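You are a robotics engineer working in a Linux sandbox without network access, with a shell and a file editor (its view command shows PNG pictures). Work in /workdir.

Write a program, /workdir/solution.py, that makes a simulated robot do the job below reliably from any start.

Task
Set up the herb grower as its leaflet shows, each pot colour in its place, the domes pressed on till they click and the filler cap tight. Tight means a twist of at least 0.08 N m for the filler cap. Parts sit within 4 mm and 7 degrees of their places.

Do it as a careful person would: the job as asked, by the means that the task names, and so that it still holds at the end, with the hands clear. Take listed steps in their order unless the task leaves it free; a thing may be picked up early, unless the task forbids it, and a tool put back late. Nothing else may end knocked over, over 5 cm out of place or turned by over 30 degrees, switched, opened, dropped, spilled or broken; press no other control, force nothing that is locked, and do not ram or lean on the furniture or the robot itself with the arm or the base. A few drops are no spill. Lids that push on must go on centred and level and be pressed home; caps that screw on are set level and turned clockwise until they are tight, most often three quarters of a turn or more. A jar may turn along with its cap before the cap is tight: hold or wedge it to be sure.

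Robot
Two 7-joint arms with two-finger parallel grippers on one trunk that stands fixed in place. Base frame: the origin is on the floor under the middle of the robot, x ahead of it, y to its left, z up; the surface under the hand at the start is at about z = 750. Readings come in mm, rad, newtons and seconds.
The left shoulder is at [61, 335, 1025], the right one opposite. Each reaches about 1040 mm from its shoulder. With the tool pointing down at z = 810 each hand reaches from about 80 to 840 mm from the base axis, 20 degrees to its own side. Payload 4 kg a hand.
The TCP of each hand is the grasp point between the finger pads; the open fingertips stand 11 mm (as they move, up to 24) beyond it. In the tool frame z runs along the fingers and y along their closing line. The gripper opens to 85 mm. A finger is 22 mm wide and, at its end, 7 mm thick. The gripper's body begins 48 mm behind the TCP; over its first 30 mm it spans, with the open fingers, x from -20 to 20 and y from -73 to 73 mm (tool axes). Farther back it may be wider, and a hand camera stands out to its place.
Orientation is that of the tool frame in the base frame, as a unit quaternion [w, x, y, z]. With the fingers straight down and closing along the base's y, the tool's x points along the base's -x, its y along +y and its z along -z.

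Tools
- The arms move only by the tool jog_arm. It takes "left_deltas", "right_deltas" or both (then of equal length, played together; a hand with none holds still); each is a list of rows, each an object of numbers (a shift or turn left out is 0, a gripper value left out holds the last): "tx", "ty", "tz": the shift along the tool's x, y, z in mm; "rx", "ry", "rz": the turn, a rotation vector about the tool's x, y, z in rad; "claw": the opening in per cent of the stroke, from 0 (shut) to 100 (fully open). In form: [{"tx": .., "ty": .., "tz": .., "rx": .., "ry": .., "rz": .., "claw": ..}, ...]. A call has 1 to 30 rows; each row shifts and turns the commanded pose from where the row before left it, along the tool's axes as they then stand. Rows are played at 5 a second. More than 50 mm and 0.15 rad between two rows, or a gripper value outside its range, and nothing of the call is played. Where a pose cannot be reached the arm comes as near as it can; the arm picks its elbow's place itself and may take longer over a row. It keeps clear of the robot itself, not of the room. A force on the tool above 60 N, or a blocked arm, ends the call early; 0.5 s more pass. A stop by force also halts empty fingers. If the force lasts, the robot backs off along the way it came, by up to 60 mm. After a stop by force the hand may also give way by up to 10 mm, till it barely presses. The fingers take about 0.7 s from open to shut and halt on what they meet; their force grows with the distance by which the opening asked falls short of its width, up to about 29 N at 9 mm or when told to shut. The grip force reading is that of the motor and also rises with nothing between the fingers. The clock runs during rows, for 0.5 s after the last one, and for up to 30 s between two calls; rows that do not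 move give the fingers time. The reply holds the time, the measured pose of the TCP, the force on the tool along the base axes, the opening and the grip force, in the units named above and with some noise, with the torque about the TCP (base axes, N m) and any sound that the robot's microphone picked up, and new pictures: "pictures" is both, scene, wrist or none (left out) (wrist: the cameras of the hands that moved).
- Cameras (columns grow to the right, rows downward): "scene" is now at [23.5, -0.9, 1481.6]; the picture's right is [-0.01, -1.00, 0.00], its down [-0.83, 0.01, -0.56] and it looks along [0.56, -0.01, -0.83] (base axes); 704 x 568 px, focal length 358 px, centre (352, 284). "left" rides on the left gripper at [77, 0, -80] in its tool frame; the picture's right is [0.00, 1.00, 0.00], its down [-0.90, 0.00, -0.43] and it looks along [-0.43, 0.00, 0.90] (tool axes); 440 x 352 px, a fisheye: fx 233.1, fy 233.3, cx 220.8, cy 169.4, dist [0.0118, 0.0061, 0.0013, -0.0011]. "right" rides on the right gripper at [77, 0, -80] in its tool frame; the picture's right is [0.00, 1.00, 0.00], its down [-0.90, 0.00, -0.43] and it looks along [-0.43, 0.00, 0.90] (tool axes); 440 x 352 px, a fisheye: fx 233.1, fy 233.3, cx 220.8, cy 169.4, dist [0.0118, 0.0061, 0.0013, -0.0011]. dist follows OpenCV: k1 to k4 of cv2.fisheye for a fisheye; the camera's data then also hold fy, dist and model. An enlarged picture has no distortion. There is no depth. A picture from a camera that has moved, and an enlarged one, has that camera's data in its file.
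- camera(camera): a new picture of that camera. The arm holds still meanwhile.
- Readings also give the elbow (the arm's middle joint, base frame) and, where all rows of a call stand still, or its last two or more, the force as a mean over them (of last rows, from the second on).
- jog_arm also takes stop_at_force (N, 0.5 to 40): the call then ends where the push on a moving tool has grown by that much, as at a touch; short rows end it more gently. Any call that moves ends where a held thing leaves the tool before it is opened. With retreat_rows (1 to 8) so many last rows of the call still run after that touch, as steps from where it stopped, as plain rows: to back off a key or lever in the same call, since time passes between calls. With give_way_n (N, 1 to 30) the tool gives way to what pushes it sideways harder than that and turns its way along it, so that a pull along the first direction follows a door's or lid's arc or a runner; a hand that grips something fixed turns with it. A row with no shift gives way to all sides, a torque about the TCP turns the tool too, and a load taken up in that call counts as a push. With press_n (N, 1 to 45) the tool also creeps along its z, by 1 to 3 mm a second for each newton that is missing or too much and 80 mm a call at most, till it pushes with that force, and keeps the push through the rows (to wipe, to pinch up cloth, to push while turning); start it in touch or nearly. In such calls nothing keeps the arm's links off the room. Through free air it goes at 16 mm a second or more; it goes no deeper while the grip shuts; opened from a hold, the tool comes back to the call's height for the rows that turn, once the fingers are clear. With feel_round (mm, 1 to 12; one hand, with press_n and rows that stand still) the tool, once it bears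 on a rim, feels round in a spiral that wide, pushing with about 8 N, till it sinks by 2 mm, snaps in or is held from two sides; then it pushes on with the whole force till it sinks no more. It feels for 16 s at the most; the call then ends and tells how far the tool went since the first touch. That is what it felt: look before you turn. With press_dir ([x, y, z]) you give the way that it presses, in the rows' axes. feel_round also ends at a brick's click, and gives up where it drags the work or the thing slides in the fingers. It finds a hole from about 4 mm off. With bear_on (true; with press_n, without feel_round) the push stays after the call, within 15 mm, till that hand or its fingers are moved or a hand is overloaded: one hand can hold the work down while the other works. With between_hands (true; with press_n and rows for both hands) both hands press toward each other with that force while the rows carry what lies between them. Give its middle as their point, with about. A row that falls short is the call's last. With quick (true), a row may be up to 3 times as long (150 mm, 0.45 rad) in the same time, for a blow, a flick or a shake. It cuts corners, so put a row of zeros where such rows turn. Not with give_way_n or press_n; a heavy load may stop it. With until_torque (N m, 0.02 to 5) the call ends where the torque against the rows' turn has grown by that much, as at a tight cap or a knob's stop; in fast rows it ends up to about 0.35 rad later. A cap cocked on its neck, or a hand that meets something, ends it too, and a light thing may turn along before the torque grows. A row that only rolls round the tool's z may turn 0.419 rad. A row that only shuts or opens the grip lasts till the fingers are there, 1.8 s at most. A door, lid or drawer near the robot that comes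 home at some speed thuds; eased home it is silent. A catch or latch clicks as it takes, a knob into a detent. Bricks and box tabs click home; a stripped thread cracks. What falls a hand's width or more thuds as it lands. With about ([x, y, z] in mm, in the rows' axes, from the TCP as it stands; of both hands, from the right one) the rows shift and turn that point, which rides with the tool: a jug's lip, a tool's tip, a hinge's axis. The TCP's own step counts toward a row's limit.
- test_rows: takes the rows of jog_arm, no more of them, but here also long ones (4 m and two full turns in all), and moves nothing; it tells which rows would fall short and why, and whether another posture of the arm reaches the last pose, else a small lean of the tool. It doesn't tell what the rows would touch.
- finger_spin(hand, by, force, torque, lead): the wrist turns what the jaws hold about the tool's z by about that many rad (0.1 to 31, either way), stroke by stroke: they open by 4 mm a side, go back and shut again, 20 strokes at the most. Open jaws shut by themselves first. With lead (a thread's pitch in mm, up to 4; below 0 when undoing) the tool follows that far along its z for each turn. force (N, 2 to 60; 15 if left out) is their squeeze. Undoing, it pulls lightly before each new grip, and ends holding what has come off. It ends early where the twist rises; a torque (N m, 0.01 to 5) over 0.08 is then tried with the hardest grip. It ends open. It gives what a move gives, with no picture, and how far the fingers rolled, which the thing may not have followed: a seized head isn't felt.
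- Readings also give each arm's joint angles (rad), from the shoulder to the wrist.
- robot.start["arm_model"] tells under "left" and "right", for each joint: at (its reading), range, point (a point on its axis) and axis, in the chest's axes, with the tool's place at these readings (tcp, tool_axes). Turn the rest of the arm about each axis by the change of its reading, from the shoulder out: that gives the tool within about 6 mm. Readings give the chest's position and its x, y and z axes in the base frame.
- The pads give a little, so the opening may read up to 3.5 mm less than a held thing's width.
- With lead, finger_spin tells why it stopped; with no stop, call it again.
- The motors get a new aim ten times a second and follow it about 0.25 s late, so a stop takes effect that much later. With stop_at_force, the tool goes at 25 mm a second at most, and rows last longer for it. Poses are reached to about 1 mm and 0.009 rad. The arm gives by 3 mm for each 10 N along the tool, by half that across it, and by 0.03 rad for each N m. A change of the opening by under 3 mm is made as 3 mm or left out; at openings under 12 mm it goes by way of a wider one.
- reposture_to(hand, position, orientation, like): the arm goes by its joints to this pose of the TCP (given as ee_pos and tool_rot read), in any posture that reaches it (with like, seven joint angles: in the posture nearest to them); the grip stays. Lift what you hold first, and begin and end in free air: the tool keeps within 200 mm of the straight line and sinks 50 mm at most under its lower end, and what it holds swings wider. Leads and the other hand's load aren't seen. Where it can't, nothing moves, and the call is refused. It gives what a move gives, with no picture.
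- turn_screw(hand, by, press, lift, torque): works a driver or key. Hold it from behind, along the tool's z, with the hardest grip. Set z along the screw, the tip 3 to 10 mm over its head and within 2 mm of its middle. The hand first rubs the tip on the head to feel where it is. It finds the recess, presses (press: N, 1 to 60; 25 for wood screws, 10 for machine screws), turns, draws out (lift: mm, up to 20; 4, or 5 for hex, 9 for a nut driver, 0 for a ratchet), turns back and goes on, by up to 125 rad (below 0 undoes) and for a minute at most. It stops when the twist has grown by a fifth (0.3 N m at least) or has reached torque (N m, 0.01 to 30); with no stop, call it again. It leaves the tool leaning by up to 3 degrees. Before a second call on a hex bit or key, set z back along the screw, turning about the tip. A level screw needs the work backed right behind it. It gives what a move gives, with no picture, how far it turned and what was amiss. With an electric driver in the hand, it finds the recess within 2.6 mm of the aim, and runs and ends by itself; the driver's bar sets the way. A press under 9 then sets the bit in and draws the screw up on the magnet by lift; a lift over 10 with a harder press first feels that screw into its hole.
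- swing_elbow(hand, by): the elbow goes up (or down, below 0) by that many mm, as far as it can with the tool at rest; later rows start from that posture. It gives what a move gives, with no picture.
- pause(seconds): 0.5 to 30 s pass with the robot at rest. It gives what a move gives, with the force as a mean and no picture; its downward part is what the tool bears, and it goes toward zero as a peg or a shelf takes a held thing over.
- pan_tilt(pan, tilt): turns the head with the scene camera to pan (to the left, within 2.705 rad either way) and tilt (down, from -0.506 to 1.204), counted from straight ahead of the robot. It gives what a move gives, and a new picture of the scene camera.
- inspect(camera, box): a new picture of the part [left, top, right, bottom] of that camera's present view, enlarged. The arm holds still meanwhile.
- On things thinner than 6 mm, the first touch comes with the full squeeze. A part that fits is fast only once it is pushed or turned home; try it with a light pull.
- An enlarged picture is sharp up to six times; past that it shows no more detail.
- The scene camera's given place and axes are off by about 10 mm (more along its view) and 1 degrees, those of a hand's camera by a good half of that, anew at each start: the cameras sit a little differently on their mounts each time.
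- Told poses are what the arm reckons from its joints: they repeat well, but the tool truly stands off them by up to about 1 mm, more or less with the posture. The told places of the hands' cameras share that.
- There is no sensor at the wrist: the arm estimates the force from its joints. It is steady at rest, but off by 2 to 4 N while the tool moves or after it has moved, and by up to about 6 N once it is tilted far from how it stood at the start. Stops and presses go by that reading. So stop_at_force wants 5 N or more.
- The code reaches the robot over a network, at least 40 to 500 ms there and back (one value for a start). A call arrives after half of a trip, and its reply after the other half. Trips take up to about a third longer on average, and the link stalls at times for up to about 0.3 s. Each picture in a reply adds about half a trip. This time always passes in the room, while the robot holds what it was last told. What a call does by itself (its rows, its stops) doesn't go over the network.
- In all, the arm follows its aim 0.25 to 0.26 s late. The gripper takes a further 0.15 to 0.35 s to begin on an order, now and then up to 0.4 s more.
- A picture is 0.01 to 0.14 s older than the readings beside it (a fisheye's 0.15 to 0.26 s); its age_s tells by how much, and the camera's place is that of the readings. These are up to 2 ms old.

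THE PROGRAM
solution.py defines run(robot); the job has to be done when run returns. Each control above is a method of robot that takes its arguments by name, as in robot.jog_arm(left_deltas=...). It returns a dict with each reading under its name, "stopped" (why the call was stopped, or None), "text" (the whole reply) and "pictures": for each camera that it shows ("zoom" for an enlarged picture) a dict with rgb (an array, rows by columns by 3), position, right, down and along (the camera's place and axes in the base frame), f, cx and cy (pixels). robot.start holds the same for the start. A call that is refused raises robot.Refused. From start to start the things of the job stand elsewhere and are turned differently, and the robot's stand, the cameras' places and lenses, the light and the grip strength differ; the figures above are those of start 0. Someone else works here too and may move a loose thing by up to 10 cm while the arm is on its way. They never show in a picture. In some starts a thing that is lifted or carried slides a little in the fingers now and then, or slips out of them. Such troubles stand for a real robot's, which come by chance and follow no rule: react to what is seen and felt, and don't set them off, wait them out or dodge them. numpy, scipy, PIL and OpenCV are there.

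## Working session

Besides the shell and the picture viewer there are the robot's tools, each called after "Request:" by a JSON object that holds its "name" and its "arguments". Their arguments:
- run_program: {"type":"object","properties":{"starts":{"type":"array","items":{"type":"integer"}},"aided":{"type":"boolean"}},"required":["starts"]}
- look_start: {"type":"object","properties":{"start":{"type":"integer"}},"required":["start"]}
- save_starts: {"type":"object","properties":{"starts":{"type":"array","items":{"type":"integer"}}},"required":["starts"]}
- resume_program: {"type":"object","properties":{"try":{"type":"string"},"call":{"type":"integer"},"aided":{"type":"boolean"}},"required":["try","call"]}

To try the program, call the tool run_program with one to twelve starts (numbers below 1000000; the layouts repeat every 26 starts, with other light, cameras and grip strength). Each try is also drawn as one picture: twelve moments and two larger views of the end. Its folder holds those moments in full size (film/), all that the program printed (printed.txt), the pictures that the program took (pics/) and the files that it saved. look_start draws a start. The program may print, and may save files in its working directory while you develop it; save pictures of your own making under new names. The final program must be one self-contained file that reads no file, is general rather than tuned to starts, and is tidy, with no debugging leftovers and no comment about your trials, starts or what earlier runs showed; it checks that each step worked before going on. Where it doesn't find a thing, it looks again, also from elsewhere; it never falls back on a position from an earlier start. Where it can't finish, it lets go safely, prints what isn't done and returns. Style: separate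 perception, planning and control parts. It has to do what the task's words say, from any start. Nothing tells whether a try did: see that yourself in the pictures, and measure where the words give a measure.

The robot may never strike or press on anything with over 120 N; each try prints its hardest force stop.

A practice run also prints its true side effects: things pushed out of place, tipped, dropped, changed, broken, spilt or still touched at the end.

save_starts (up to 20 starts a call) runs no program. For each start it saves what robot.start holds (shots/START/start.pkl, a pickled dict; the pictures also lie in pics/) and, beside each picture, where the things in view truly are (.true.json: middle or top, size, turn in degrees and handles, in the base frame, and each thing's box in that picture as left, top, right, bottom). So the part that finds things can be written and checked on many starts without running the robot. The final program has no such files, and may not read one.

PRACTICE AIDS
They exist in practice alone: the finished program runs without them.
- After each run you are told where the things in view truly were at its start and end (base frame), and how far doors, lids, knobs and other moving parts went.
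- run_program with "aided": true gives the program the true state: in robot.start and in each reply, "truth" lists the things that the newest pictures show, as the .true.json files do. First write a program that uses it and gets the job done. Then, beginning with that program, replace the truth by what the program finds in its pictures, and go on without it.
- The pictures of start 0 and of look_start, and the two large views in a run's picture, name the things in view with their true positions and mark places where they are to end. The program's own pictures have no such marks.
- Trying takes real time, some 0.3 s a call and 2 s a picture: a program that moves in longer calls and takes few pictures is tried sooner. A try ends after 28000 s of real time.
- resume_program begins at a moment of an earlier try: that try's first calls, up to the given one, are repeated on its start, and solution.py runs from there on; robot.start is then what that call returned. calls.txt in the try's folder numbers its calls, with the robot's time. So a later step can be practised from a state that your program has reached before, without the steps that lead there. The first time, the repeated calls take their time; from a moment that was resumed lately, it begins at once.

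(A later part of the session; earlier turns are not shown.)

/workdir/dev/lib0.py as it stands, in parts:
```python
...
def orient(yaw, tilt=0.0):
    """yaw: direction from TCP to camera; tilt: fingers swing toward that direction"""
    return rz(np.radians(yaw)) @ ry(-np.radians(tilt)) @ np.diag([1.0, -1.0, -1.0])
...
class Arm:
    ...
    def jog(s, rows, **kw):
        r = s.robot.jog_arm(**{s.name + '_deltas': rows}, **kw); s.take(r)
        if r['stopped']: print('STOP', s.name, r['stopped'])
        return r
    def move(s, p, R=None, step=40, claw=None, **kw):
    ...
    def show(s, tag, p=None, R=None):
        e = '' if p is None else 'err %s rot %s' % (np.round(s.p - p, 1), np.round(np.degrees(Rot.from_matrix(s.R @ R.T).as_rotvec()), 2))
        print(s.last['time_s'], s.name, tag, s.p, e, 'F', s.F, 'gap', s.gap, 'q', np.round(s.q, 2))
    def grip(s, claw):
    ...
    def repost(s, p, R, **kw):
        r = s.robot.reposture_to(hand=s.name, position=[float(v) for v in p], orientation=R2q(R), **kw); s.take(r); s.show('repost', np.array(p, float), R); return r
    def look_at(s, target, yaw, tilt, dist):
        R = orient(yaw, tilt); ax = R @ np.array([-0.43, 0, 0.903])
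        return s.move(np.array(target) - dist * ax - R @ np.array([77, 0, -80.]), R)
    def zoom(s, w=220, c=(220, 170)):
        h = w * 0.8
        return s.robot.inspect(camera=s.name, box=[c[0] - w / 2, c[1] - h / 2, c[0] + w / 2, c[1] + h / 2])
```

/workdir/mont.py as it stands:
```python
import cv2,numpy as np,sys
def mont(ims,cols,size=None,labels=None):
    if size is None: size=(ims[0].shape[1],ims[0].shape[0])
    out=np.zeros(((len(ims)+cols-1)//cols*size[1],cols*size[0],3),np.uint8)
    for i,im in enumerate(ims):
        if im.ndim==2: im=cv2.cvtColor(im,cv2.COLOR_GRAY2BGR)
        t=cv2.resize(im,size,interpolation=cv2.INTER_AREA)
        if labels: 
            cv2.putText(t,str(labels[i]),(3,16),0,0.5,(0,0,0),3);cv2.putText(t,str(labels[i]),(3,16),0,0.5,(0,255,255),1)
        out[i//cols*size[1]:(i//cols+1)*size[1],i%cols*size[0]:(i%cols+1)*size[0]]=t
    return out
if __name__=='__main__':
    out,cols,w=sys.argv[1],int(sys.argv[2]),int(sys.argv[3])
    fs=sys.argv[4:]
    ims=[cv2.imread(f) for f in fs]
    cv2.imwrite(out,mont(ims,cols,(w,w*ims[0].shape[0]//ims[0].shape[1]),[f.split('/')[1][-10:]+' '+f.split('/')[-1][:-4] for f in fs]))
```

View /workdir/tmp/m.png

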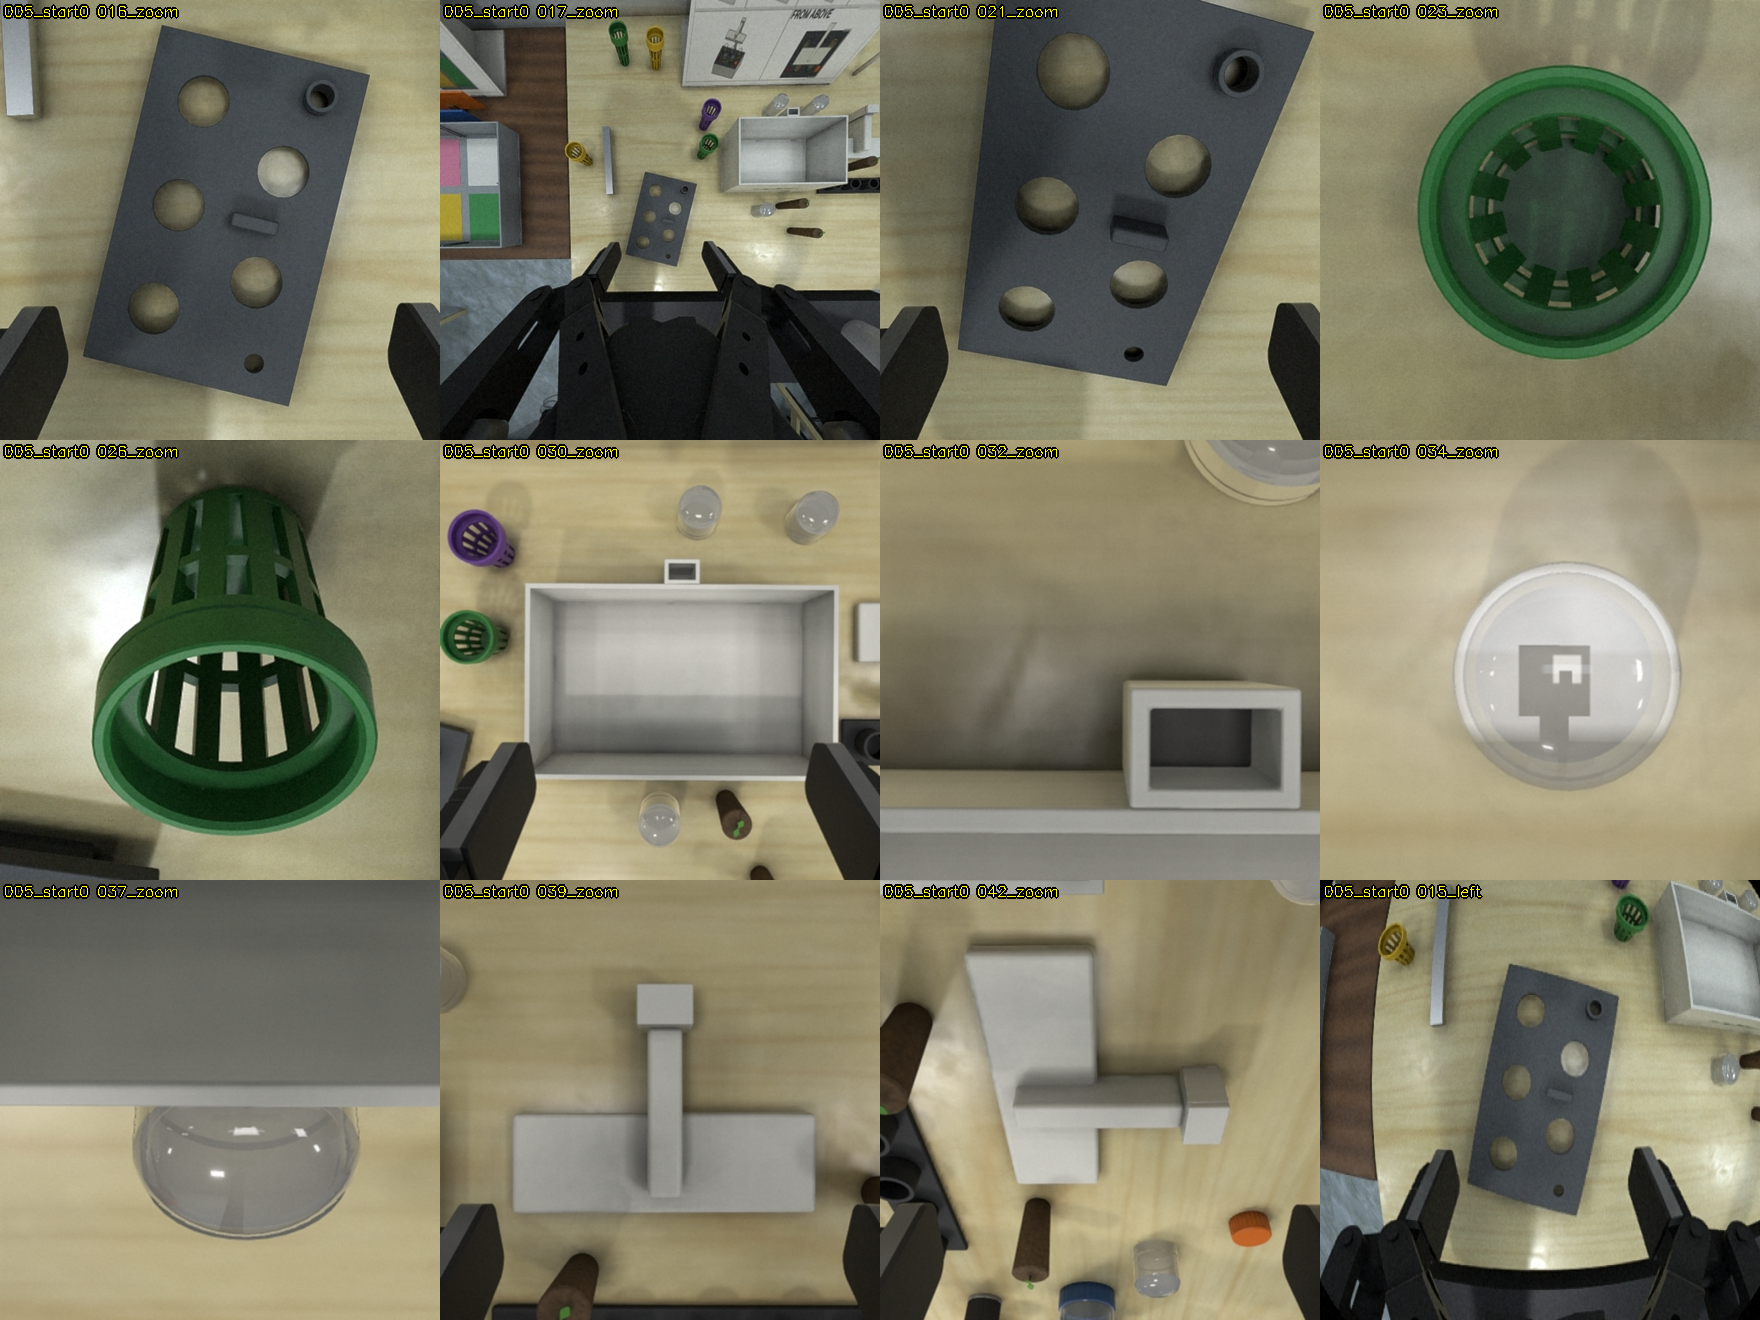

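```bash
cd /workdir; sed -i "s/        print(s.last\['time_s'\]/        log(s.last['time_s']/" dev/lib0.py; cat >> dev/lib0.py <<'E'
def log(*a):
    with open('log.txt', 'a') as f: print(*a, file=f)
def proj(pic, P):
    d = np.atleast_2d(P) - pic['position']
    z = d @ pic['along']
    return np.stack([pic['cx'] + pic['f'] * (d @ pic['right']) / z, pic['cy'] + pic['f'] * (d @ pic['down']) / z], -1)
E
cat > dev/e2.py <<'E'
def run(robot):
    L, Rr = Arm(robot, 'left'), Arm(robot, 'right')
    L.move([380, 560, 1130], orient(300))
    Rr.move([380, -560, 1130], orient(60))
    pic = robot.pan_tilt(pan=0.0, tilt=0.9)['pictures']['scene']
    f = pic['f']
    w = f * 0.62; h = w * 568 / 704
    c = proj(pic, [[520, -20, 750]])[0]
    for j in (-1, 0):
        for i in (-1.5, -0.5, 0.5):
            l, t = c[0] + i * w, c[1] + j * h + 0.0
            r = robot.inspect(camera='scene', box=[max(0, l), t, min(704, l + w), t + h])
    c = proj(pic, [[950, -30, 880]])[0]
    w = f * 0.55; h = w * 568 / 704
    robot.inspect(camera='scene', box=[c[0] - w / 2, c[1] - h / 2, c[0] + w / 2, c[1] + h / 2])
E
cat dev/lib0.py dev/e2.py > solution.py
```

```text
(no output)
```

Request:
{"name": "run_program", "arguments": {"starts": [1,2,3,4,5,9]}}

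```text
start 1: the program ran to its end; ended at 12 s after 10 calls; force stops 0; side effects: none; picture: runs/006_start1/film.png
truly, at the start (base frame, mm): pot deck middle [599.0, 313.0, 765.0], turned 163.0 degrees; green net pot middle [484.0, 540.0, 776.0], turned -9.0 degrees; seedling plug middle [863.0, -311.0, 777.0], turned 150.0 degrees; purple net pot middle [860.0, 391.0, 776.0], turned -7.0 degrees; seedling plug middle [567.0, -482.0, 777.0], turned -92.0 degrees; yellow net pot middle [716.0, -24.0, 776.0], turned -56.0 degrees; seedling plug middle [613.0, -432.0, 777.0], turned -132.0 degrees; yellow net pot middle [820.0, 313.0, 776.0], turned -109.0 degrees; seedling plug middle [507.0, -387.0, 782.0], turned 159.0 degrees; green net pot middle [709.0, 54.0, 776.0], turned -76.0 degrees; seedling plug middle [347.0, -479.0, 777.0], turned -39.0 degrees; level float middle [570.0, -356.0, 790.0], turned 19.0 degrees; lamp pole middle [557.0, 475.0, 756.0], turned -88.0 degrees; grow lamp middle [683.0, -242.0, 766.0], turned -91.0 degrees; grow dome middle [707.0, 136.0, 768.0], turned -172.0 degrees; grow dome middle [789.0, -289.0, 768.0], turned -174.0 degrees
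truly, at the end (base frame, mm): pot deck middle [599.0, 313.0, 765.0], turned 163.0 degrees; green net pot middle [484.0, 540.0, 776.0], turned -9.0 degrees; seedling plug middle [863.0, -311.0, 777.0], turned 150.0 degrees; purple net pot middle [860.0, 391.0, 776.0], turned -7.0 degrees; seedling plug middle [567.0, -482.0, 777.0], turned -92.0 degrees; yellow net pot middle [716.0, -24.0, 776.0], turned -56.0 degrees; seedling plug middle [613.0, -432.0, 777.0], turned -132.0 degrees; yellow net pot middle [820.0, 313.0, 776.0], turned -109.0 degrees; seedling plug middle [507.0, -387.0, 782.0], turned 159.0 degrees; green net pot middle [709.0, 54.0, 776.0], turned -76.0 degrees; seedling plug middle [347.0, -479.0, 777.0], turned -39.0 degrees; level float middle [570.0, -356.0, 790.0], turned 19.0 degrees; lamp pole middle [557.0, 475.0, 756.0], turned -88.0 degrees; grow lamp middle [683.0, -242.0, 766.0], turned -91.0 degrees; grow dome middle [707.0, 136.0, 768.0], turned -172.0 degrees; grow dome middle [789.0, -289.0, 768.0], turned -174.0 degrees

start 2: the program ran to its end; ended at 9 s after 10 calls; force stops 0; side effects: none; picture: runs/006_start2/film.png
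truly, at the start (base frame, mm): pot deck middle [410.0, 188.0, 765.0], turned -94.0 degrees; green net pot middle [882.0, 347.0, 776.0], turned -122.0 degrees; seedling plug middle [395.0, -414.0, 777.0], turned 109.0 degrees; purple net pot middle [543.0, 178.0, 776.0], turned 162.0 degrees; seedling plug middle [659.0, -457.0, 777.0], turned -155.0 degrees; yellow net pot middle [725.0, -115.0, 776.0], turned 160.0 degrees; seedling plug middle [862.0, -359.0, 777.0], turned -136.0 degrees; yellow net pot middle [682.0, 185.0, 776.0], turned -46.0 degrees; seedling plug middle [350.0, -500.0, 777.0], turned -35.0 degrees; green net pot middle [757.0, 316.0, 776.0], turned 119.0 degrees; seedling plug middle [699.0, -206.0, 777.0], turned -94.0 degrees; level float middle [581.0, -397.0, 790.0], turned -45.0 degrees; lamp pole middle [505.0, 374.0, 756.0], turned -106.0 degrees; grow lamp middle [690.0, -331.0, 766.0], turned -92.0 degrees; grow dome middle [375.0, -61.0, 768.0], turned -67.0 degrees; grow dome middle [358.0, -194.0, 768.0], turned 180.0 degrees
truly, at the end (base frame, mm): pot deck middle [410.0, 188.0, 765.0], turned -94.0 degrees; green net pot middle [882.0, 347.0, 776.0], turned -122.0 degrees; seedling plug middle [395.0, -414.0, 777.0], turned 109.0 degrees; purple net pot middle [543.0, 178.0, 776.0], turned 162.0 degrees; seedling plug middle [659.0, -457.0, 777.0], turned -155.0 degrees; yellow net pot middle [725.0, -115.0, 776.0], turned 160.0 degrees; seedling plug middle [862.0, -359.0, 777.0], turned -136.0 degrees; yellow net pot middle [682.0, 185.0, 776.0], turned -46.0 degrees; seedling plug middle [350.0, -500.0, 777.0], turned -35.0 degrees; green net pot middle [757.0, 316.0, 776.0], turned 119.0 degrees; seedling plug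 middle [699.0, -206.0, 777.0], turned -94.0 degrees; level float middle [581.0, -397.0, 790.0], turned -45.0 degrees; lamp pole middle [505.0, 374.0, 756.0], turned -106.0 degrees; grow lamp middle [690.0, -331.0, 766.0], turned -92.0 degrees; grow dome middle [375.0, -61.0, 768.0], turned -67.0 degrees; grow dome middle [358.0, -194.0, 768.0], turned 180.0 degrees

start 3: the program ran to its end; ended at 10 s after 10 calls; force stops 0; side effects: none; picture: runs/006_start3/film.png
truly, at the start (base frame, mm): pot deck middle [411.0, 230.0, 765.0], turned -163.0 degrees; green net pot middle [672.0, 195.0, 776.0], turned 30.0 degrees; seedling plug middle [431.0, -94.0, 777.0], turned -137.0 degrees; purple net pot middle [856.0, 189.0, 776.0], turned -1.0 degrees; seedling plug middle [563.0, -535.0, 777.0], turned 68.0 degrees; yellow net pot middle [728.0, 113.0, 776.0], turned -8.0 degrees; seedling plug middle [414.0, -294.0, 777.0], turned -72.0 degrees; yellow net pot middle [701.0, 423.0, 776.0], turned -79.0 degrees; seedling plug middle [359.0, -138.0, 777.0], turned 89.0 degrees; green net pot middle [849.0, 305.0, 776.0], turned -123.0 degrees; seedling plug middle [783.0, -479.0, 777.0], turned -80.0 degrees; level float middle [567.0, -301.0, 790.0], turned -76.0 degrees; lamp pole middle [500.0, 455.0, 756.0], turned -71.0 degrees; grow lamp middle [697.0, -337.0, 766.0], turned -89.0 degrees; grow dome middle [723.0, -27.0, 768.0], turned 148.0 degrees; grow dome middle [407.0, -349.0, 768.0], turned -98.0 degrees
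truly, at the end (base frame, mm): pot deck middle [411.0, 230.0, 765.0], turned -163.0 degrees; green net pot middle [672.0, 195.0, 776.0], turned 30.0 degrees; seedling plug middle [431.0, -94.0, 777.0], turned -137.0 degrees; purple net pot middle [856.0, 189.0, 776.0], turned -1.0 degrees; seedling plug middle [563.0, -535.0, 777.0], turned 68.0 degrees; yellow net pot middle [728.0, 113.0, 776.0], turned -8.0 degrees; seedling plug middle [414.0, -294.0, 777.0], turned -72.0 degrees; yellow net pot middle [701.0, 423.0, 776.0], turned -79.0 degrees; seedling plug middle [359.0, -138.0, 777.0], turned 89.0 degrees; green net pot middle [849.0, 305.0, 776.0], turned -123.0 degrees; seedling plug middle [783.0, -479.0, 777.0], turned -80.0 degrees; level float middle [567.0, -301.0, 790.0], turned -76.0 degrees; lamp pole middle [500.0, 455.0, 756.0], turned -71.0 degrees; grow lamp middle [697.0, -337.0, 766.0], turned -89.0 degrees; grow dome middle [723.0, -27.0, 768.0], turned 148.0 degrees; grow dome middle [407.0, -349.0, 768.0], turned -98.0 degrees

start 4: the program ran to its end; ended at 9 s after 10 calls; force stops 0; side effects: none; picture: runs/006_start4/film.png
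truly, at the start (base frame, mm): pot deck middle [456.0, 227.0, 765.0], turned 163.0 degrees; green net pot middle [565.0, 435.0, 776.0], turned -87.0 degrees; seedling plug middle [831.0, -477.0, 777.0], turned -72.0 degrees; purple net pot middle [881.0, 241.0, 776.0], turned -69.0 degrees; seedling plug middle [416.0, -532.0, 777.0], turned 174.0 degrees; yellow net pot middle [708.0, -130.0, 776.0], turned 154.0 degrees; seedling plug middle [426.0, -47.0, 777.0], turned 11.0 degrees; yellow net pot middle [722.0, 316.0, 776.0], turned 72.0 degrees; seedling plug middle [364.0, -254.0, 777.0], turned 63.0 degrees; green net pot middle [717.0, 138.0, 776.0], turned 11.0 degrees; seedling plug middle [437.0, -168.0, 777.0], turned -136.0 degrees; level float middle [464.0, -613.0, 790.0], turned -39.0 degrees; lamp pole middle [565.0, 362.0, 756.0], turned -89.0 degrees; grow lamp middle [694.0, -355.0, 766.0], turned -90.0 degrees; grow dome middle [645.0, -547.0, 768.0], turned -72.0 degrees; grow dome middle [572.0, -363.0, 768.0], turned 164.0 degrees
truly, at the end (base frame, mm): pot deck middle [456.0, 227.0, 765.0], turned 163.0 degrees; green net pot middle [565.0, 435.0, 776.0], turned -87.0 degrees; seedling plug middle [831.0, -477.0, 777.0], turned -72.0 degrees; purple net pot middle [881.0, 241.0, 776.0], turned -69.0 degrees; seedling plug middle [416.0, -532.0, 777.0], turned 174.0 degrees; yellow net pot middle [708.0, -130.0, 776.0], turned 154.0 degrees; seedling plug middle [426.0, -47.0, 777.0], turned 11.0 degrees; yellow net pot middle [722.0, 316.0, 776.0], turned 72.0 degrees; seedling plug middle [364.0, -254.0, 777.0], turned 63.0 degrees; green net pot middle [717.0, 138.0, 776.0], turned 11.0 degrees; seedling plug middle [437.0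, -168.0, 777.0], turned -136.0 degrees; level float middle [464.0, -613.0, 790.0], turned -39.0 degrees; lamp pole middle [565.0, 362.0, 756.0], turned -89.0 degrees; grow lamp middle [694.0, -355.0, 766.0], turned -90.0 degrees; grow dome middle [645.0, -547.0, 768.0], turned -72.0 degrees; grow dome middle [572.0, -363.0, 768.0], turned 164.0 degrees

start 5: the program ran to its end; ended at 10 s after 10 calls; force stops 0; side effects: none; picture: runs/006_start5/film.png
truly, at the start (base frame, mm): pot deck middle [506.0, 158.0, 765.0], turned 177.0 degrees; green net pot middle [840.0, 189.0, 776.0], turned 92.0 degrees; seedling plug middle [441.0, -94.0, 777.0], turned 54.0 degrees; purple net pot middle [670.0, 321.0, 776.0], turned 87.0 degrees; seedling plug middle [582.0, -308.0, 777.0], turned 29.0 degrees; yellow net pot middle [790.0, 303.0, 776.0], turned 31.0 degrees; seedling plug middle [359.0, -525.0, 777.0], turned -156.0 degrees; yellow net pot middle [686.0, 86.0, 776.0], turned 128.0 degrees; seedling plug middle [620.0, -540.0, 777.0], turned -118.0 degrees; green net pot middle [740.0, 6.0, 776.0], turned -11.0 degrees; seedling plug middle [484.0, -416.0, 782.0], turned -96.0 degrees; level float middle [846.0, -547.0, 790.0], turned 168.0 degrees; lamp pole middle [517.0, 396.0, 756.0], turned -68.0 degrees; grow lamp middle [685.0, -338.0, 766.0], turned -95.0 degrees; grow dome middle [905.0, -364.0, 768.0], turned 49.0 degrees; grow dome middle [719.0, -112.0, 768.0], turned -126.0 degrees
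truly, at the end (base frame, mm): pot deck middle [506.0, 158.0, 765.0], turned 177.0 degrees; green net pot middle [840.0, 189.0, 776.0], turned 92.0 degrees; seedling plug middle [441.0, -94.0, 777.0], turned 54.0 degrees; purple net pot middle [670.0, 321.0, 776.0], turned 87.0 degrees; seedling plug middle [582.0, -308.0, 777.0], turned 29.0 degrees; yellow net pot middle [790.0, 303.0, 776.0], turned 31.0 degrees; seedling plug middle [359.0, -525.0, 777.0], turned -156.0 degrees; yellow net pot middle [686.0, 86.0, 776.0], turned 128.0 degrees; seedling plug middle [620.0, -540.0, 777.0], turned -118.0 degrees; green net pot middle [740.0, 6.0, 776.0], turned -11.0 degrees; seedling plug middle [484.0, -416.0, 782.0], turned -96.0 degrees; level float middle [846.0, -547.0, 790.0], turned 168.0 degrees; lamp pole middle [517.0, 396.0, 756.0], turned -68.0 degrees; grow lamp middle [685.0, -338.0, 766.0], turned -95.0 degrees; grow dome middle [905.0, -364.0, 768.0], turned 49.0 degrees; grow dome middle [719.0, -112.0, 768.0], turned -126.0 degrees

start 9: the program ran to its end; ended at 10 s after 10 calls; force stops 0; side effects: none; picture: runs/006_start9/film.png
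truly, at the start (base frame, mm): pot deck middle [600.0, 161.0, 765.0], turned -90.0 degrees; green net pot middle [839.0, 191.0, 776.0], turned -17.0 degrees; seedling plug middle [387.0, -496.0, 777.0], turned -77.0 degrees; purple net pot middle [757.0, 215.0, 776.0], turned -126.0 degrees; seedling plug middle [669.0, -506.0, 777.0], turned 179.0 degrees; yellow net pot middle [707.0, -140.0, 776.0], turned -151.0 degrees; seedling plug middle [448.0, -516.0, 761.0], turned 107.0 degrees; yellow net pot middle [722.0, 330.0, 776.0], turned -102.0 degrees; seedling plug middle [357.0, -415.0, 777.0], turned 78.0 degrees; green net pot middle [397.0, 123.0, 776.0], turned 168.0 degrees; seedling plug middle [339.0, -489.0, 777.0], turned 17.0 degrees; level float middle [387.0, -223.0, 790.0], turned 83.0 degrees; lamp pole middle [539.0, 312.0, 756.0], turned -91.0 degrees; grow lamp middle [705.0, -369.0, 766.0], turned -88.0 degrees; grow dome middle [417.0, -98.0, 768.0], turned 130.0 degrees; grow dome middle [330.0, -327.0, 768.0], turned 128.0 degrees
truly, at the end (base frame, mm): pot deck middle [600.0, 161.0, 765.0], turned -90.0 degrees; green net pot middle [839.0, 191.0, 776.0], turned -17.0 degrees; seedling plug middle [387.0, -496.0, 777.0], turned -77.0 degrees; purple net pot middle [757.0, 215.0, 776.0], turned -126.0 degrees; seedling plug middle [669.0, -506.0, 777.0], turned 179.0 degrees; yellow net pot middle [707.0, -140.0, 776.0], turned -151.0 degrees; seedling plug middle [448.0, -516.0, 761.0], turned 107.0 degrees; yellow net pot middle [722.0, 330.0, 776.0], turned -102.0 degrees; seedling plug middle [357.0, -415.0, 777.0], turned 78.0 degrees; green net pot middle [397.0, 123.0, 776.0], turned 168.0 degrees; seedling plug middle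 [339.0, -489.0, 777.0], turned 17.0 degrees; level float middle [387.0, -223.0, 790.0], turned 83.0 degrees; lamp pole middle [539.0, 312.0, 756.0], turned -91.0 degrees; grow lamp middle [705.0, -369.0, 766.0], turned -88.0 degrees; grow dome middle [417.0, -98.0, 768.0], turned 130.0 degrees; grow dome middle [330.0, -327.0, 768.0], turned 128.0 degrees
```

```bash
cd /workdir; ls -ld --time-style=full-iso runs/*/solution.py runs/*/printed.txt runs/*/log.txt; ls runs/*_start9/pics
```

```text
-rw-r--r-- 1 agent agent 5748 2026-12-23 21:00:22.614258310 +0000 runs/004_start0/printed.txt
-rw-r--r-- 1 agent agent  740 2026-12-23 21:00:09.699567247 +0000 runs/004_start0/solution.py
-rw-r--r-- 1 agent agent 5582 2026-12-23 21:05:17.644993792 +0000 runs/005_start0/printed.txt
-rw-r--r-- 1 agent agent 4475 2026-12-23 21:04:02.267448784 +0000 runs/005_start0/solution.py
-rw-r--r-- 1 agent agent  313 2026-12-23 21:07:29.366273907 +0000 runs/006_start1/log.txt
-rw-r--r-- 1 agent agent    0 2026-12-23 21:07:21.895001036 +0000 runs/006_start1/printed.txt
-rw-r--r-- 1 agent agent 3798 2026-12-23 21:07:21.338557639 +0000 runs/006_start1/solution.py
-rw-r--r-- 1 agent agent  310 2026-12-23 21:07:30.823096144 +0000 runs/006_start2/log.txt
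-rw-r--r-- 1 agent agent    0 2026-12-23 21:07:23.474195412 +0000 runs/006_start2/printed.txt
-rw-r--r-- 1 agent agent 3798 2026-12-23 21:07:22.928844294 +0000 runs/006_start2/solution.py
-rw-r--r-- 1 agent agent  310 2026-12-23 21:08:06.150275252 +0000 runs/006_start3/log.txt
-rw-r--r-- 1 agent agent    0 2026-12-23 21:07:58.206019231 +0000 runs/006_start3/printed.txt
-rw-r--r-- 1 agent agent 3798 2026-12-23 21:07:57.628796216 +0000 runs/006_start3/solution.py
-rw-r--r-- 1 agent agent  313 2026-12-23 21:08:02.446275116 +0000 runs/006_start4/log.txt
-rw-r--r-- 1 agent agent    0 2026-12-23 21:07:55.881640480 +0000 runs/006_start4/printed.txt
-rw-r--r-- 1 agent agent 3798 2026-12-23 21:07:55.310424484 +0000 runs/006_start4/solution.py
-rw-r--r-- 1 agent agent  316 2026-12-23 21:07:28.675391812 +0000 runs/006_start5/log.txt
-rw-r--r-- 1 agent agent    0 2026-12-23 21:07:22.039034417 +0000 runs/006_start5/printed.txt
-rw-r--r-- 1 agent agent 3798 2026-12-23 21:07:21.511769539 +0000 runs/006_start5/solution.py
-rw-r--r-- 1 agent agent  316 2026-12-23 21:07:26.918273818 +0000 runs/006_start9/log.txt
-rw-r--r-- 1 agent agent    0 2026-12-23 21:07:19.160620759 +0000 runs/006_start9/printed.txt
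-rw-r--r-- 1 agent agent 3798 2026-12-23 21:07:18.586736763 +0000 runs/006_start9/solution.py
000_left.json
000_left.png
000_right.json
000_right.png
000_scene.json
000_scene.png
004_scene.json
004_scene.png
005_zoom.json
005_zoom.png
006_zoom.json
006_zoom.png
007_zoom.json
007_zoom.png
008_zoom.json
008_zoom.png
009_zoom.json
009_zoom.png
010_zoom.json
010_zoom.png
011_zoom.json
011_zoom.png
```

```bash
cd /workdir; python3 mont.py tmp/m.png 3 600 runs/006_start*/pics/011_zoom.png; python3 mont.py tmp/m2.png 3 640 runs/006_start9/pics/0{05,06,07,08,09,10}_zoom.png
```

```text
(no output)
```

View /workdir/tmp/m.png

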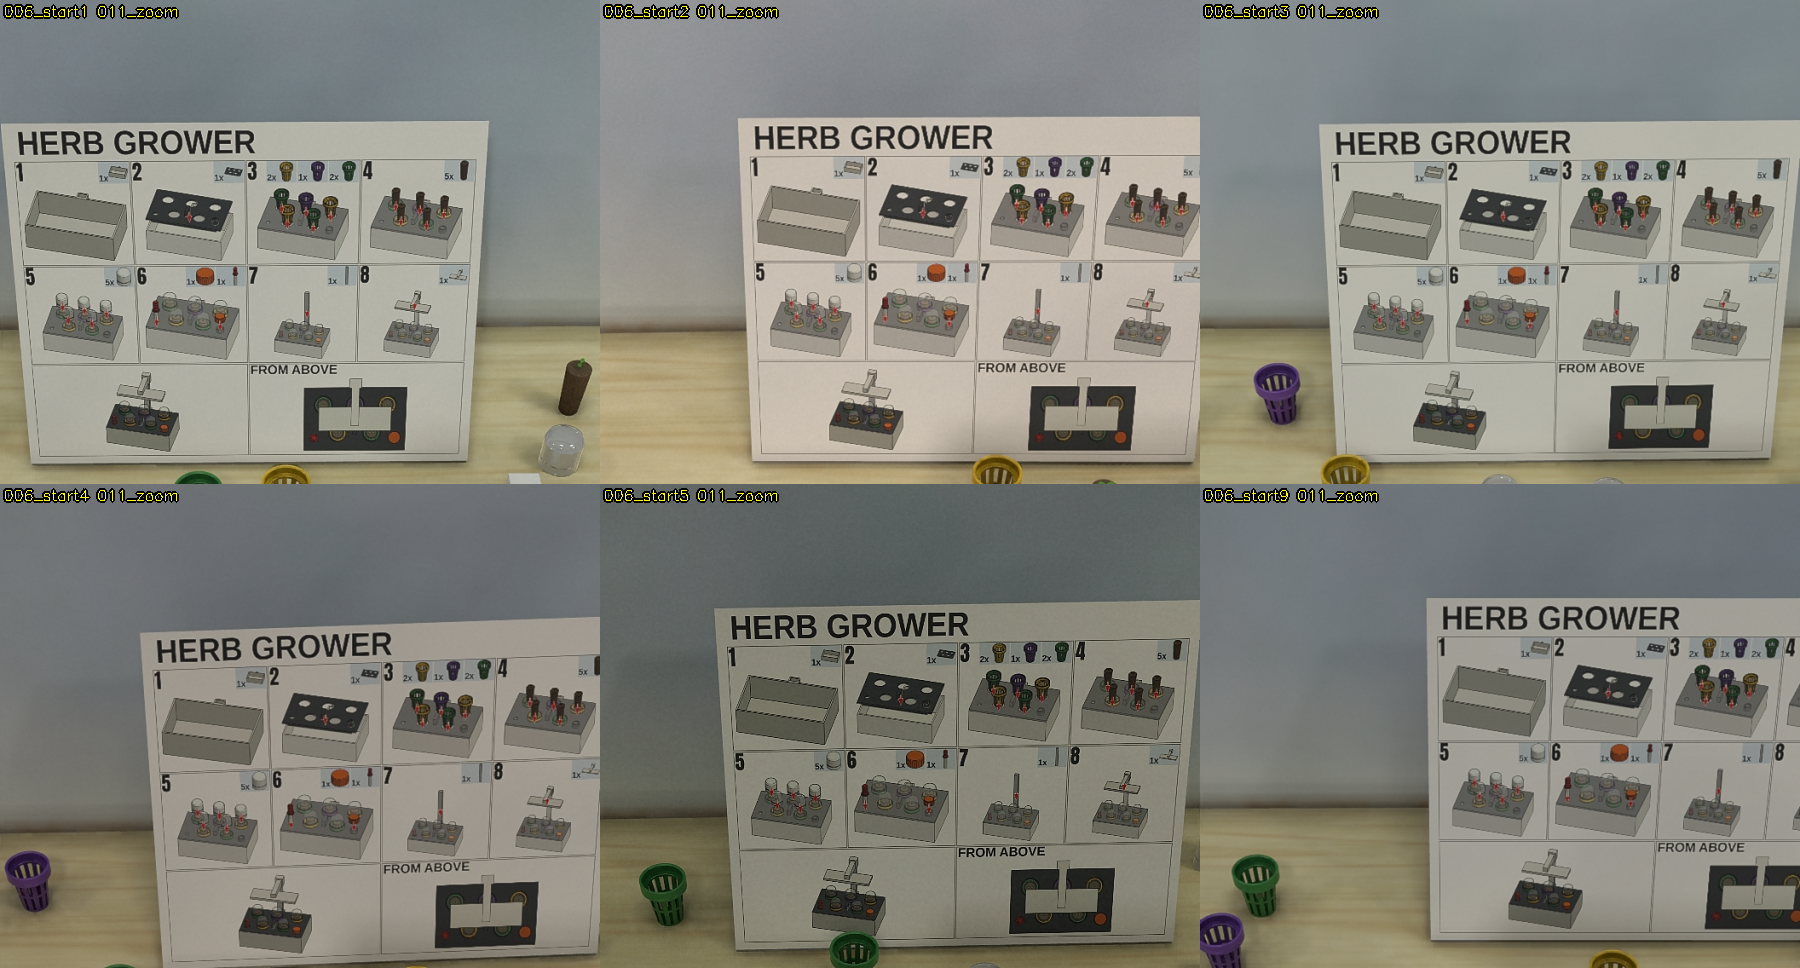

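View /workdir/tmp/m2.png

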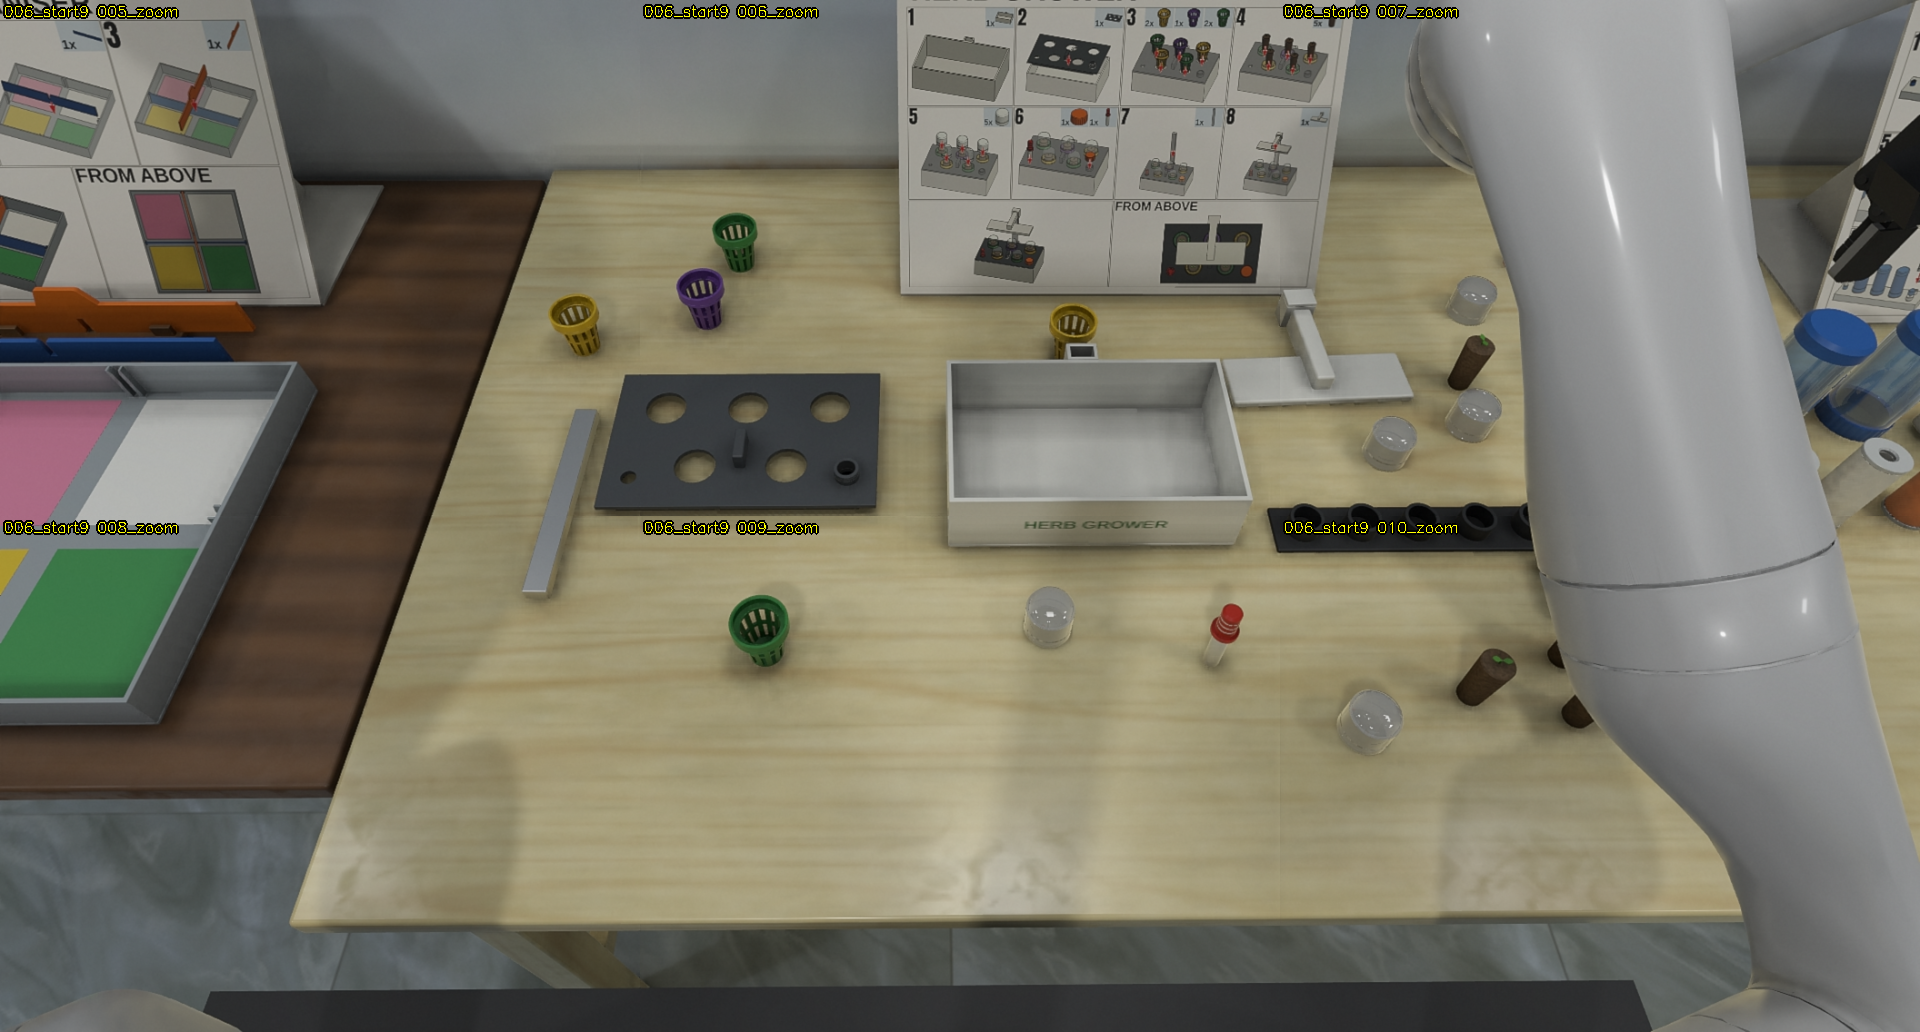

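```bash
cd /workdir; cat >> dev/lib0.py <<'E'
class Kin:
    def __init__(s, m, chest):
        s.q0 = np.array(m['at']); s.pt = np.array(m['point']) + chest; s.ax = np.array(m['axis']); s.ax /= np.linalg.norm(s.ax, axis=1)[:, None]
        s.tcp = np.array(m['tcp']) + chest; s.R = np.array(m['tool_axes']).T; s.rng = np.array(m['range'])
    def fk(s, q):
        R, t = np.eye(3), np.zeros(3); A, P = [], []
        for i in range(7):
            A.append(R @ s.ax[i]); P.append(R @ s.pt[i] + t)
            Ri = Rot.from_rotvec(s.ax[i] * (q[i] - s.q0[i])).as_matrix()
            t = t + R @ (s.pt[i] - Ri @ s.pt[i]); R = R @ Ri
        return R @ s.tcp + t, R @ s.R, np.array(A), np.array(P)
    def ik(s, p, R, q):
        q = np.array(q, float); ref = q.copy()
        for it in range(100):
            pp, RR, A, P = s.fk(q)
            e = np.r_[(p - pp) / 300, Rot.from_matrix(R @ RR.T).as_rotvec()]
            J = np.r_[np.cross(A, pp - P).T / 300, A.T]
            Ji = J.T @ np.linalg.inv(J @ J.T + 1e-3 * np.eye(6))
            n = np.zeros(7); n[2] = ref[2] - q[2]
            d = Ji @ e + (np.eye(7) - np.linalg.pinv(J) @ J) @ n
            q += d * min(1, 0.3 / max(1e-9, np.abs(d).max()))
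        return q, np.linalg.norm(e)
def home(robot, A, p, R):
    k = Kin(robot.start['arm_model'][A.name], np.array(robot.start['chest position']))
    q, e = k.ik(np.array(p, float), R, [0, 0.4, -0.3, 1.4, 0.1, 1.4, 0])
    log('ik', np.round(q, 2), e)
    A.repost(p, R, like=[float(v) for v in q])
def still(A, n=2): return A.jog([dict(tx=0.0)] * n)
E
cat > dev/e3.py <<'E'
def run(robot):
    L, Rr = Arm(robot, 'left'), Arm(robot, 'right')
    home(robot, L, [420, 520, 1080], orient(0, 10))
    home(robot, Rr, [420, -520, 1080], orient(0, 10))
    r = robot.test_rows(right_deltas=[dict(ty=-300, tz=100), dict(tx=500), dict(rz=3.5)]); log(r)
    r = robot.test_rows(right_deltas=[dict(ty=-300, tz=100), dict(tx=50)]); log(r)
    T = np.array([590, -37, 830])
    for A, views in ((Rr, [(0, 25), (70, 5), (-60, 30), (130, 15), (30, 55)]), (L, [(0, 25), (-70, 5), (60, 30), (-130, 15), (-30, 55)])):
        for yaw, tilt in views:
            A.look_at(T, yaw, tilt, 290); still(A); A.zoom(230, (220, 160))
        if A is Rr: A.move([420, -520, 1080], orient(0, 10))
    L.move([500, 300, 1000], orient(0, 20))
    for d in (0.3, 0.3, 0.3, -0.3, -0.3, 0.6, -0.6, 1, -1):
        p = L.p.copy(); L.jog([dict(tx=d), dict(tx=0.0)]); log(d, np.round(L.R.T @ (L.p - p), 2))
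    for d in (0.3, 0.3, -0.3, -0.3, 1, -1):
        p = L.p.copy(); L.jog([dict(ty=d), dict(tx=0.0)]); log(d, np.round(L.R.T @ (L.p - p), 2))
    L.look_at([414, 255, 760], -30, 25, 280); still(L); L.zoom(240)
    L.move([200, 255, 1000], orient(0, 20))
    L.look_at([520, 265, 760], 0, 80, 300) if False else None
    L.look_at([582, 403, 760], 0, 25, 260); still(L); L.zoom(200)
    L.move([520, 330, 1050], orient(-60, 45))
    L.look_at([480, 240, 765], -100, 75, 330); still(L); L.zoom(160)
    L.move([520, 330, 1050], orient(-60, 45))
    L.move([520, 150, 1050], orient(-90, 90))
    Rr.move([520, -330, 1100], orient(0, 45))
    Rr.move([400, -150, 1050], orient(60, 90))
    pic = robot.pan_tilt(pan=0.0, tilt=0.7)['pictures']['scene']
    c = proj(pic, [L.p - 70 * L.R[:, 2]])[0]; w = pic['f'] * 0.55
    robot.inspect(camera='scene', box=[c[0] - w / 2, c[1] - w * .4, c[0] + w / 2, c[1] + w * .4])
    Rr.move([420, -520, 1080], orient(0, 10))
    L.move([520, 50, 1050], orient(0, 0))
    c = proj(pic, [L.p - 70 * L.R[:, 2]])[0]
    L.move([520, 50, 1150], orient(-90, 0), claw=45)
    c = proj(pic, [L.p - 70 * L.R[:, 2]])[0]; w = pic['f'] * 0.65
    robot.inspect(camera='scene', box=[c[0] - w / 2, c[1] - w * .4, c[0] + w / 2, c[1] + w * .4])
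    L.move([420, 520, 1080], orient(0, 10))
    for P, yaw, tilt, dist, w in (([822, -299, 790], 0, 65, 330, 80), ([715, -372, 756], 0, 25, 220, 50), ([715, -372, 756], 0, 60, 320, 50), ([592, -415, 777], 0, 25, 240, 50), ([592, -415, 777], -20, 65, 300, 60),
                         ([642, -292, 766], 70, 70, 330, 130), ([660, -292, 766], 0, 25, 260, 180), ([480, -320, 755], 0, 25, 330, 240), ([405, -405, 768], 30, 65, 260, 60)):
        Rr.look_at(P, yaw, tilt, dist); still(Rr); Rr.zoom(w)
        Rr.move(Rr.p + [0, 0, 60])
E
cat dev/lib0.py dev/e3.py > solution.py
```

```text
(no output)
```

Request:
{"name": "run_program", "arguments": {"starts": [0]}}

```text
start 0: the program ran to its end; ended at 199 s after 109 calls; force stops 0; side effects: none; picture: runs/007_start0/film.png
truly, at the start (base frame, mm): pot deck middle [414.0, 255.0, 765.0], turned -14.0 degrees; green net pot middle [599.0, 135.0, 776.0], turned -18.0 degrees; seedling plug middle [547.0, -246.0, 777.0], turned 148.0 degrees; purple net pot middle [682.0, 129.0, 776.0], turned -7.0 degrees; seedling plug middle [403.0, -474.0, 777.0], turned -170.0 degrees; yellow net pot middle [854.0, 265.0, 776.0], turned -109.0 degrees; seedling plug middle [592.0, -415.0, 777.0], turned 96.0 degrees; yellow net pot middle [585.0, 465.0, 776.0], turned -14.0 degrees; seedling plug middle [449.0, -86.0, 777.0], turned 153.0 degrees; green net pot middle [869.0, 354.0, 776.0], turned 63.0 degrees; seedling plug middle [378.0, -119.0, 777.0], turned 121.0 degrees; level float middle [822.0, -299.0, 790.0], turned 27.0 degrees; lamp pole middle [582.0, 403.0, 756.0], turned -88.0 degrees; grow lamp middle [642.0, -292.0, 766.0], turned -90.0 degrees; grow dome middle [715.0, -57.0, 768.0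], turned -101.0 degrees; grow dome middle [437.0, -24.0, 768.0], turned -133.0 degrees
truly, at the end (base frame, mm): pot deck middle [414.0, 255.0, 765.0], turned -14.0 degrees; green net pot middle [599.0, 135.0, 776.0], turned -18.0 degrees; seedling plug middle [547.0, -246.0, 777.0], turned 148.0 degrees; purple net pot middle [682.0, 129.0, 776.0], turned -7.0 degrees; seedling plug middle [403.0, -474.0, 777.0], turned -170.0 degrees; yellow net pot middle [854.0, 265.0, 776.0], turned -109.0 degrees; seedling plug middle [592.0, -415.0, 777.0], turned 96.0 degrees; yellow net pot middle [585.0, 465.0, 776.0], turned -14.0 degrees; seedling plug middle [449.0, -86.0, 777.0], turned 153.0 degrees; green net pot middle [869.0, 354.0, 776.0], turned 63.0 degrees; seedling plug middle [378.0, -119.0, 777.0], turned 121.0 degrees; level float middle [822.0, -299.0, 790.0], turned 27.0 degrees; lamp pole middle [582.0, 403.0, 756.0], turned -88.0 degrees; grow lamp middle [642.0, -292.0, 766.0], turned -90.0 degrees; grow dome middle [715.0, -57.0, 768.0], turned -101.0 degrees; grow dome middle [437.0, -24.0, 768.0], turned -133.0 degrees
```

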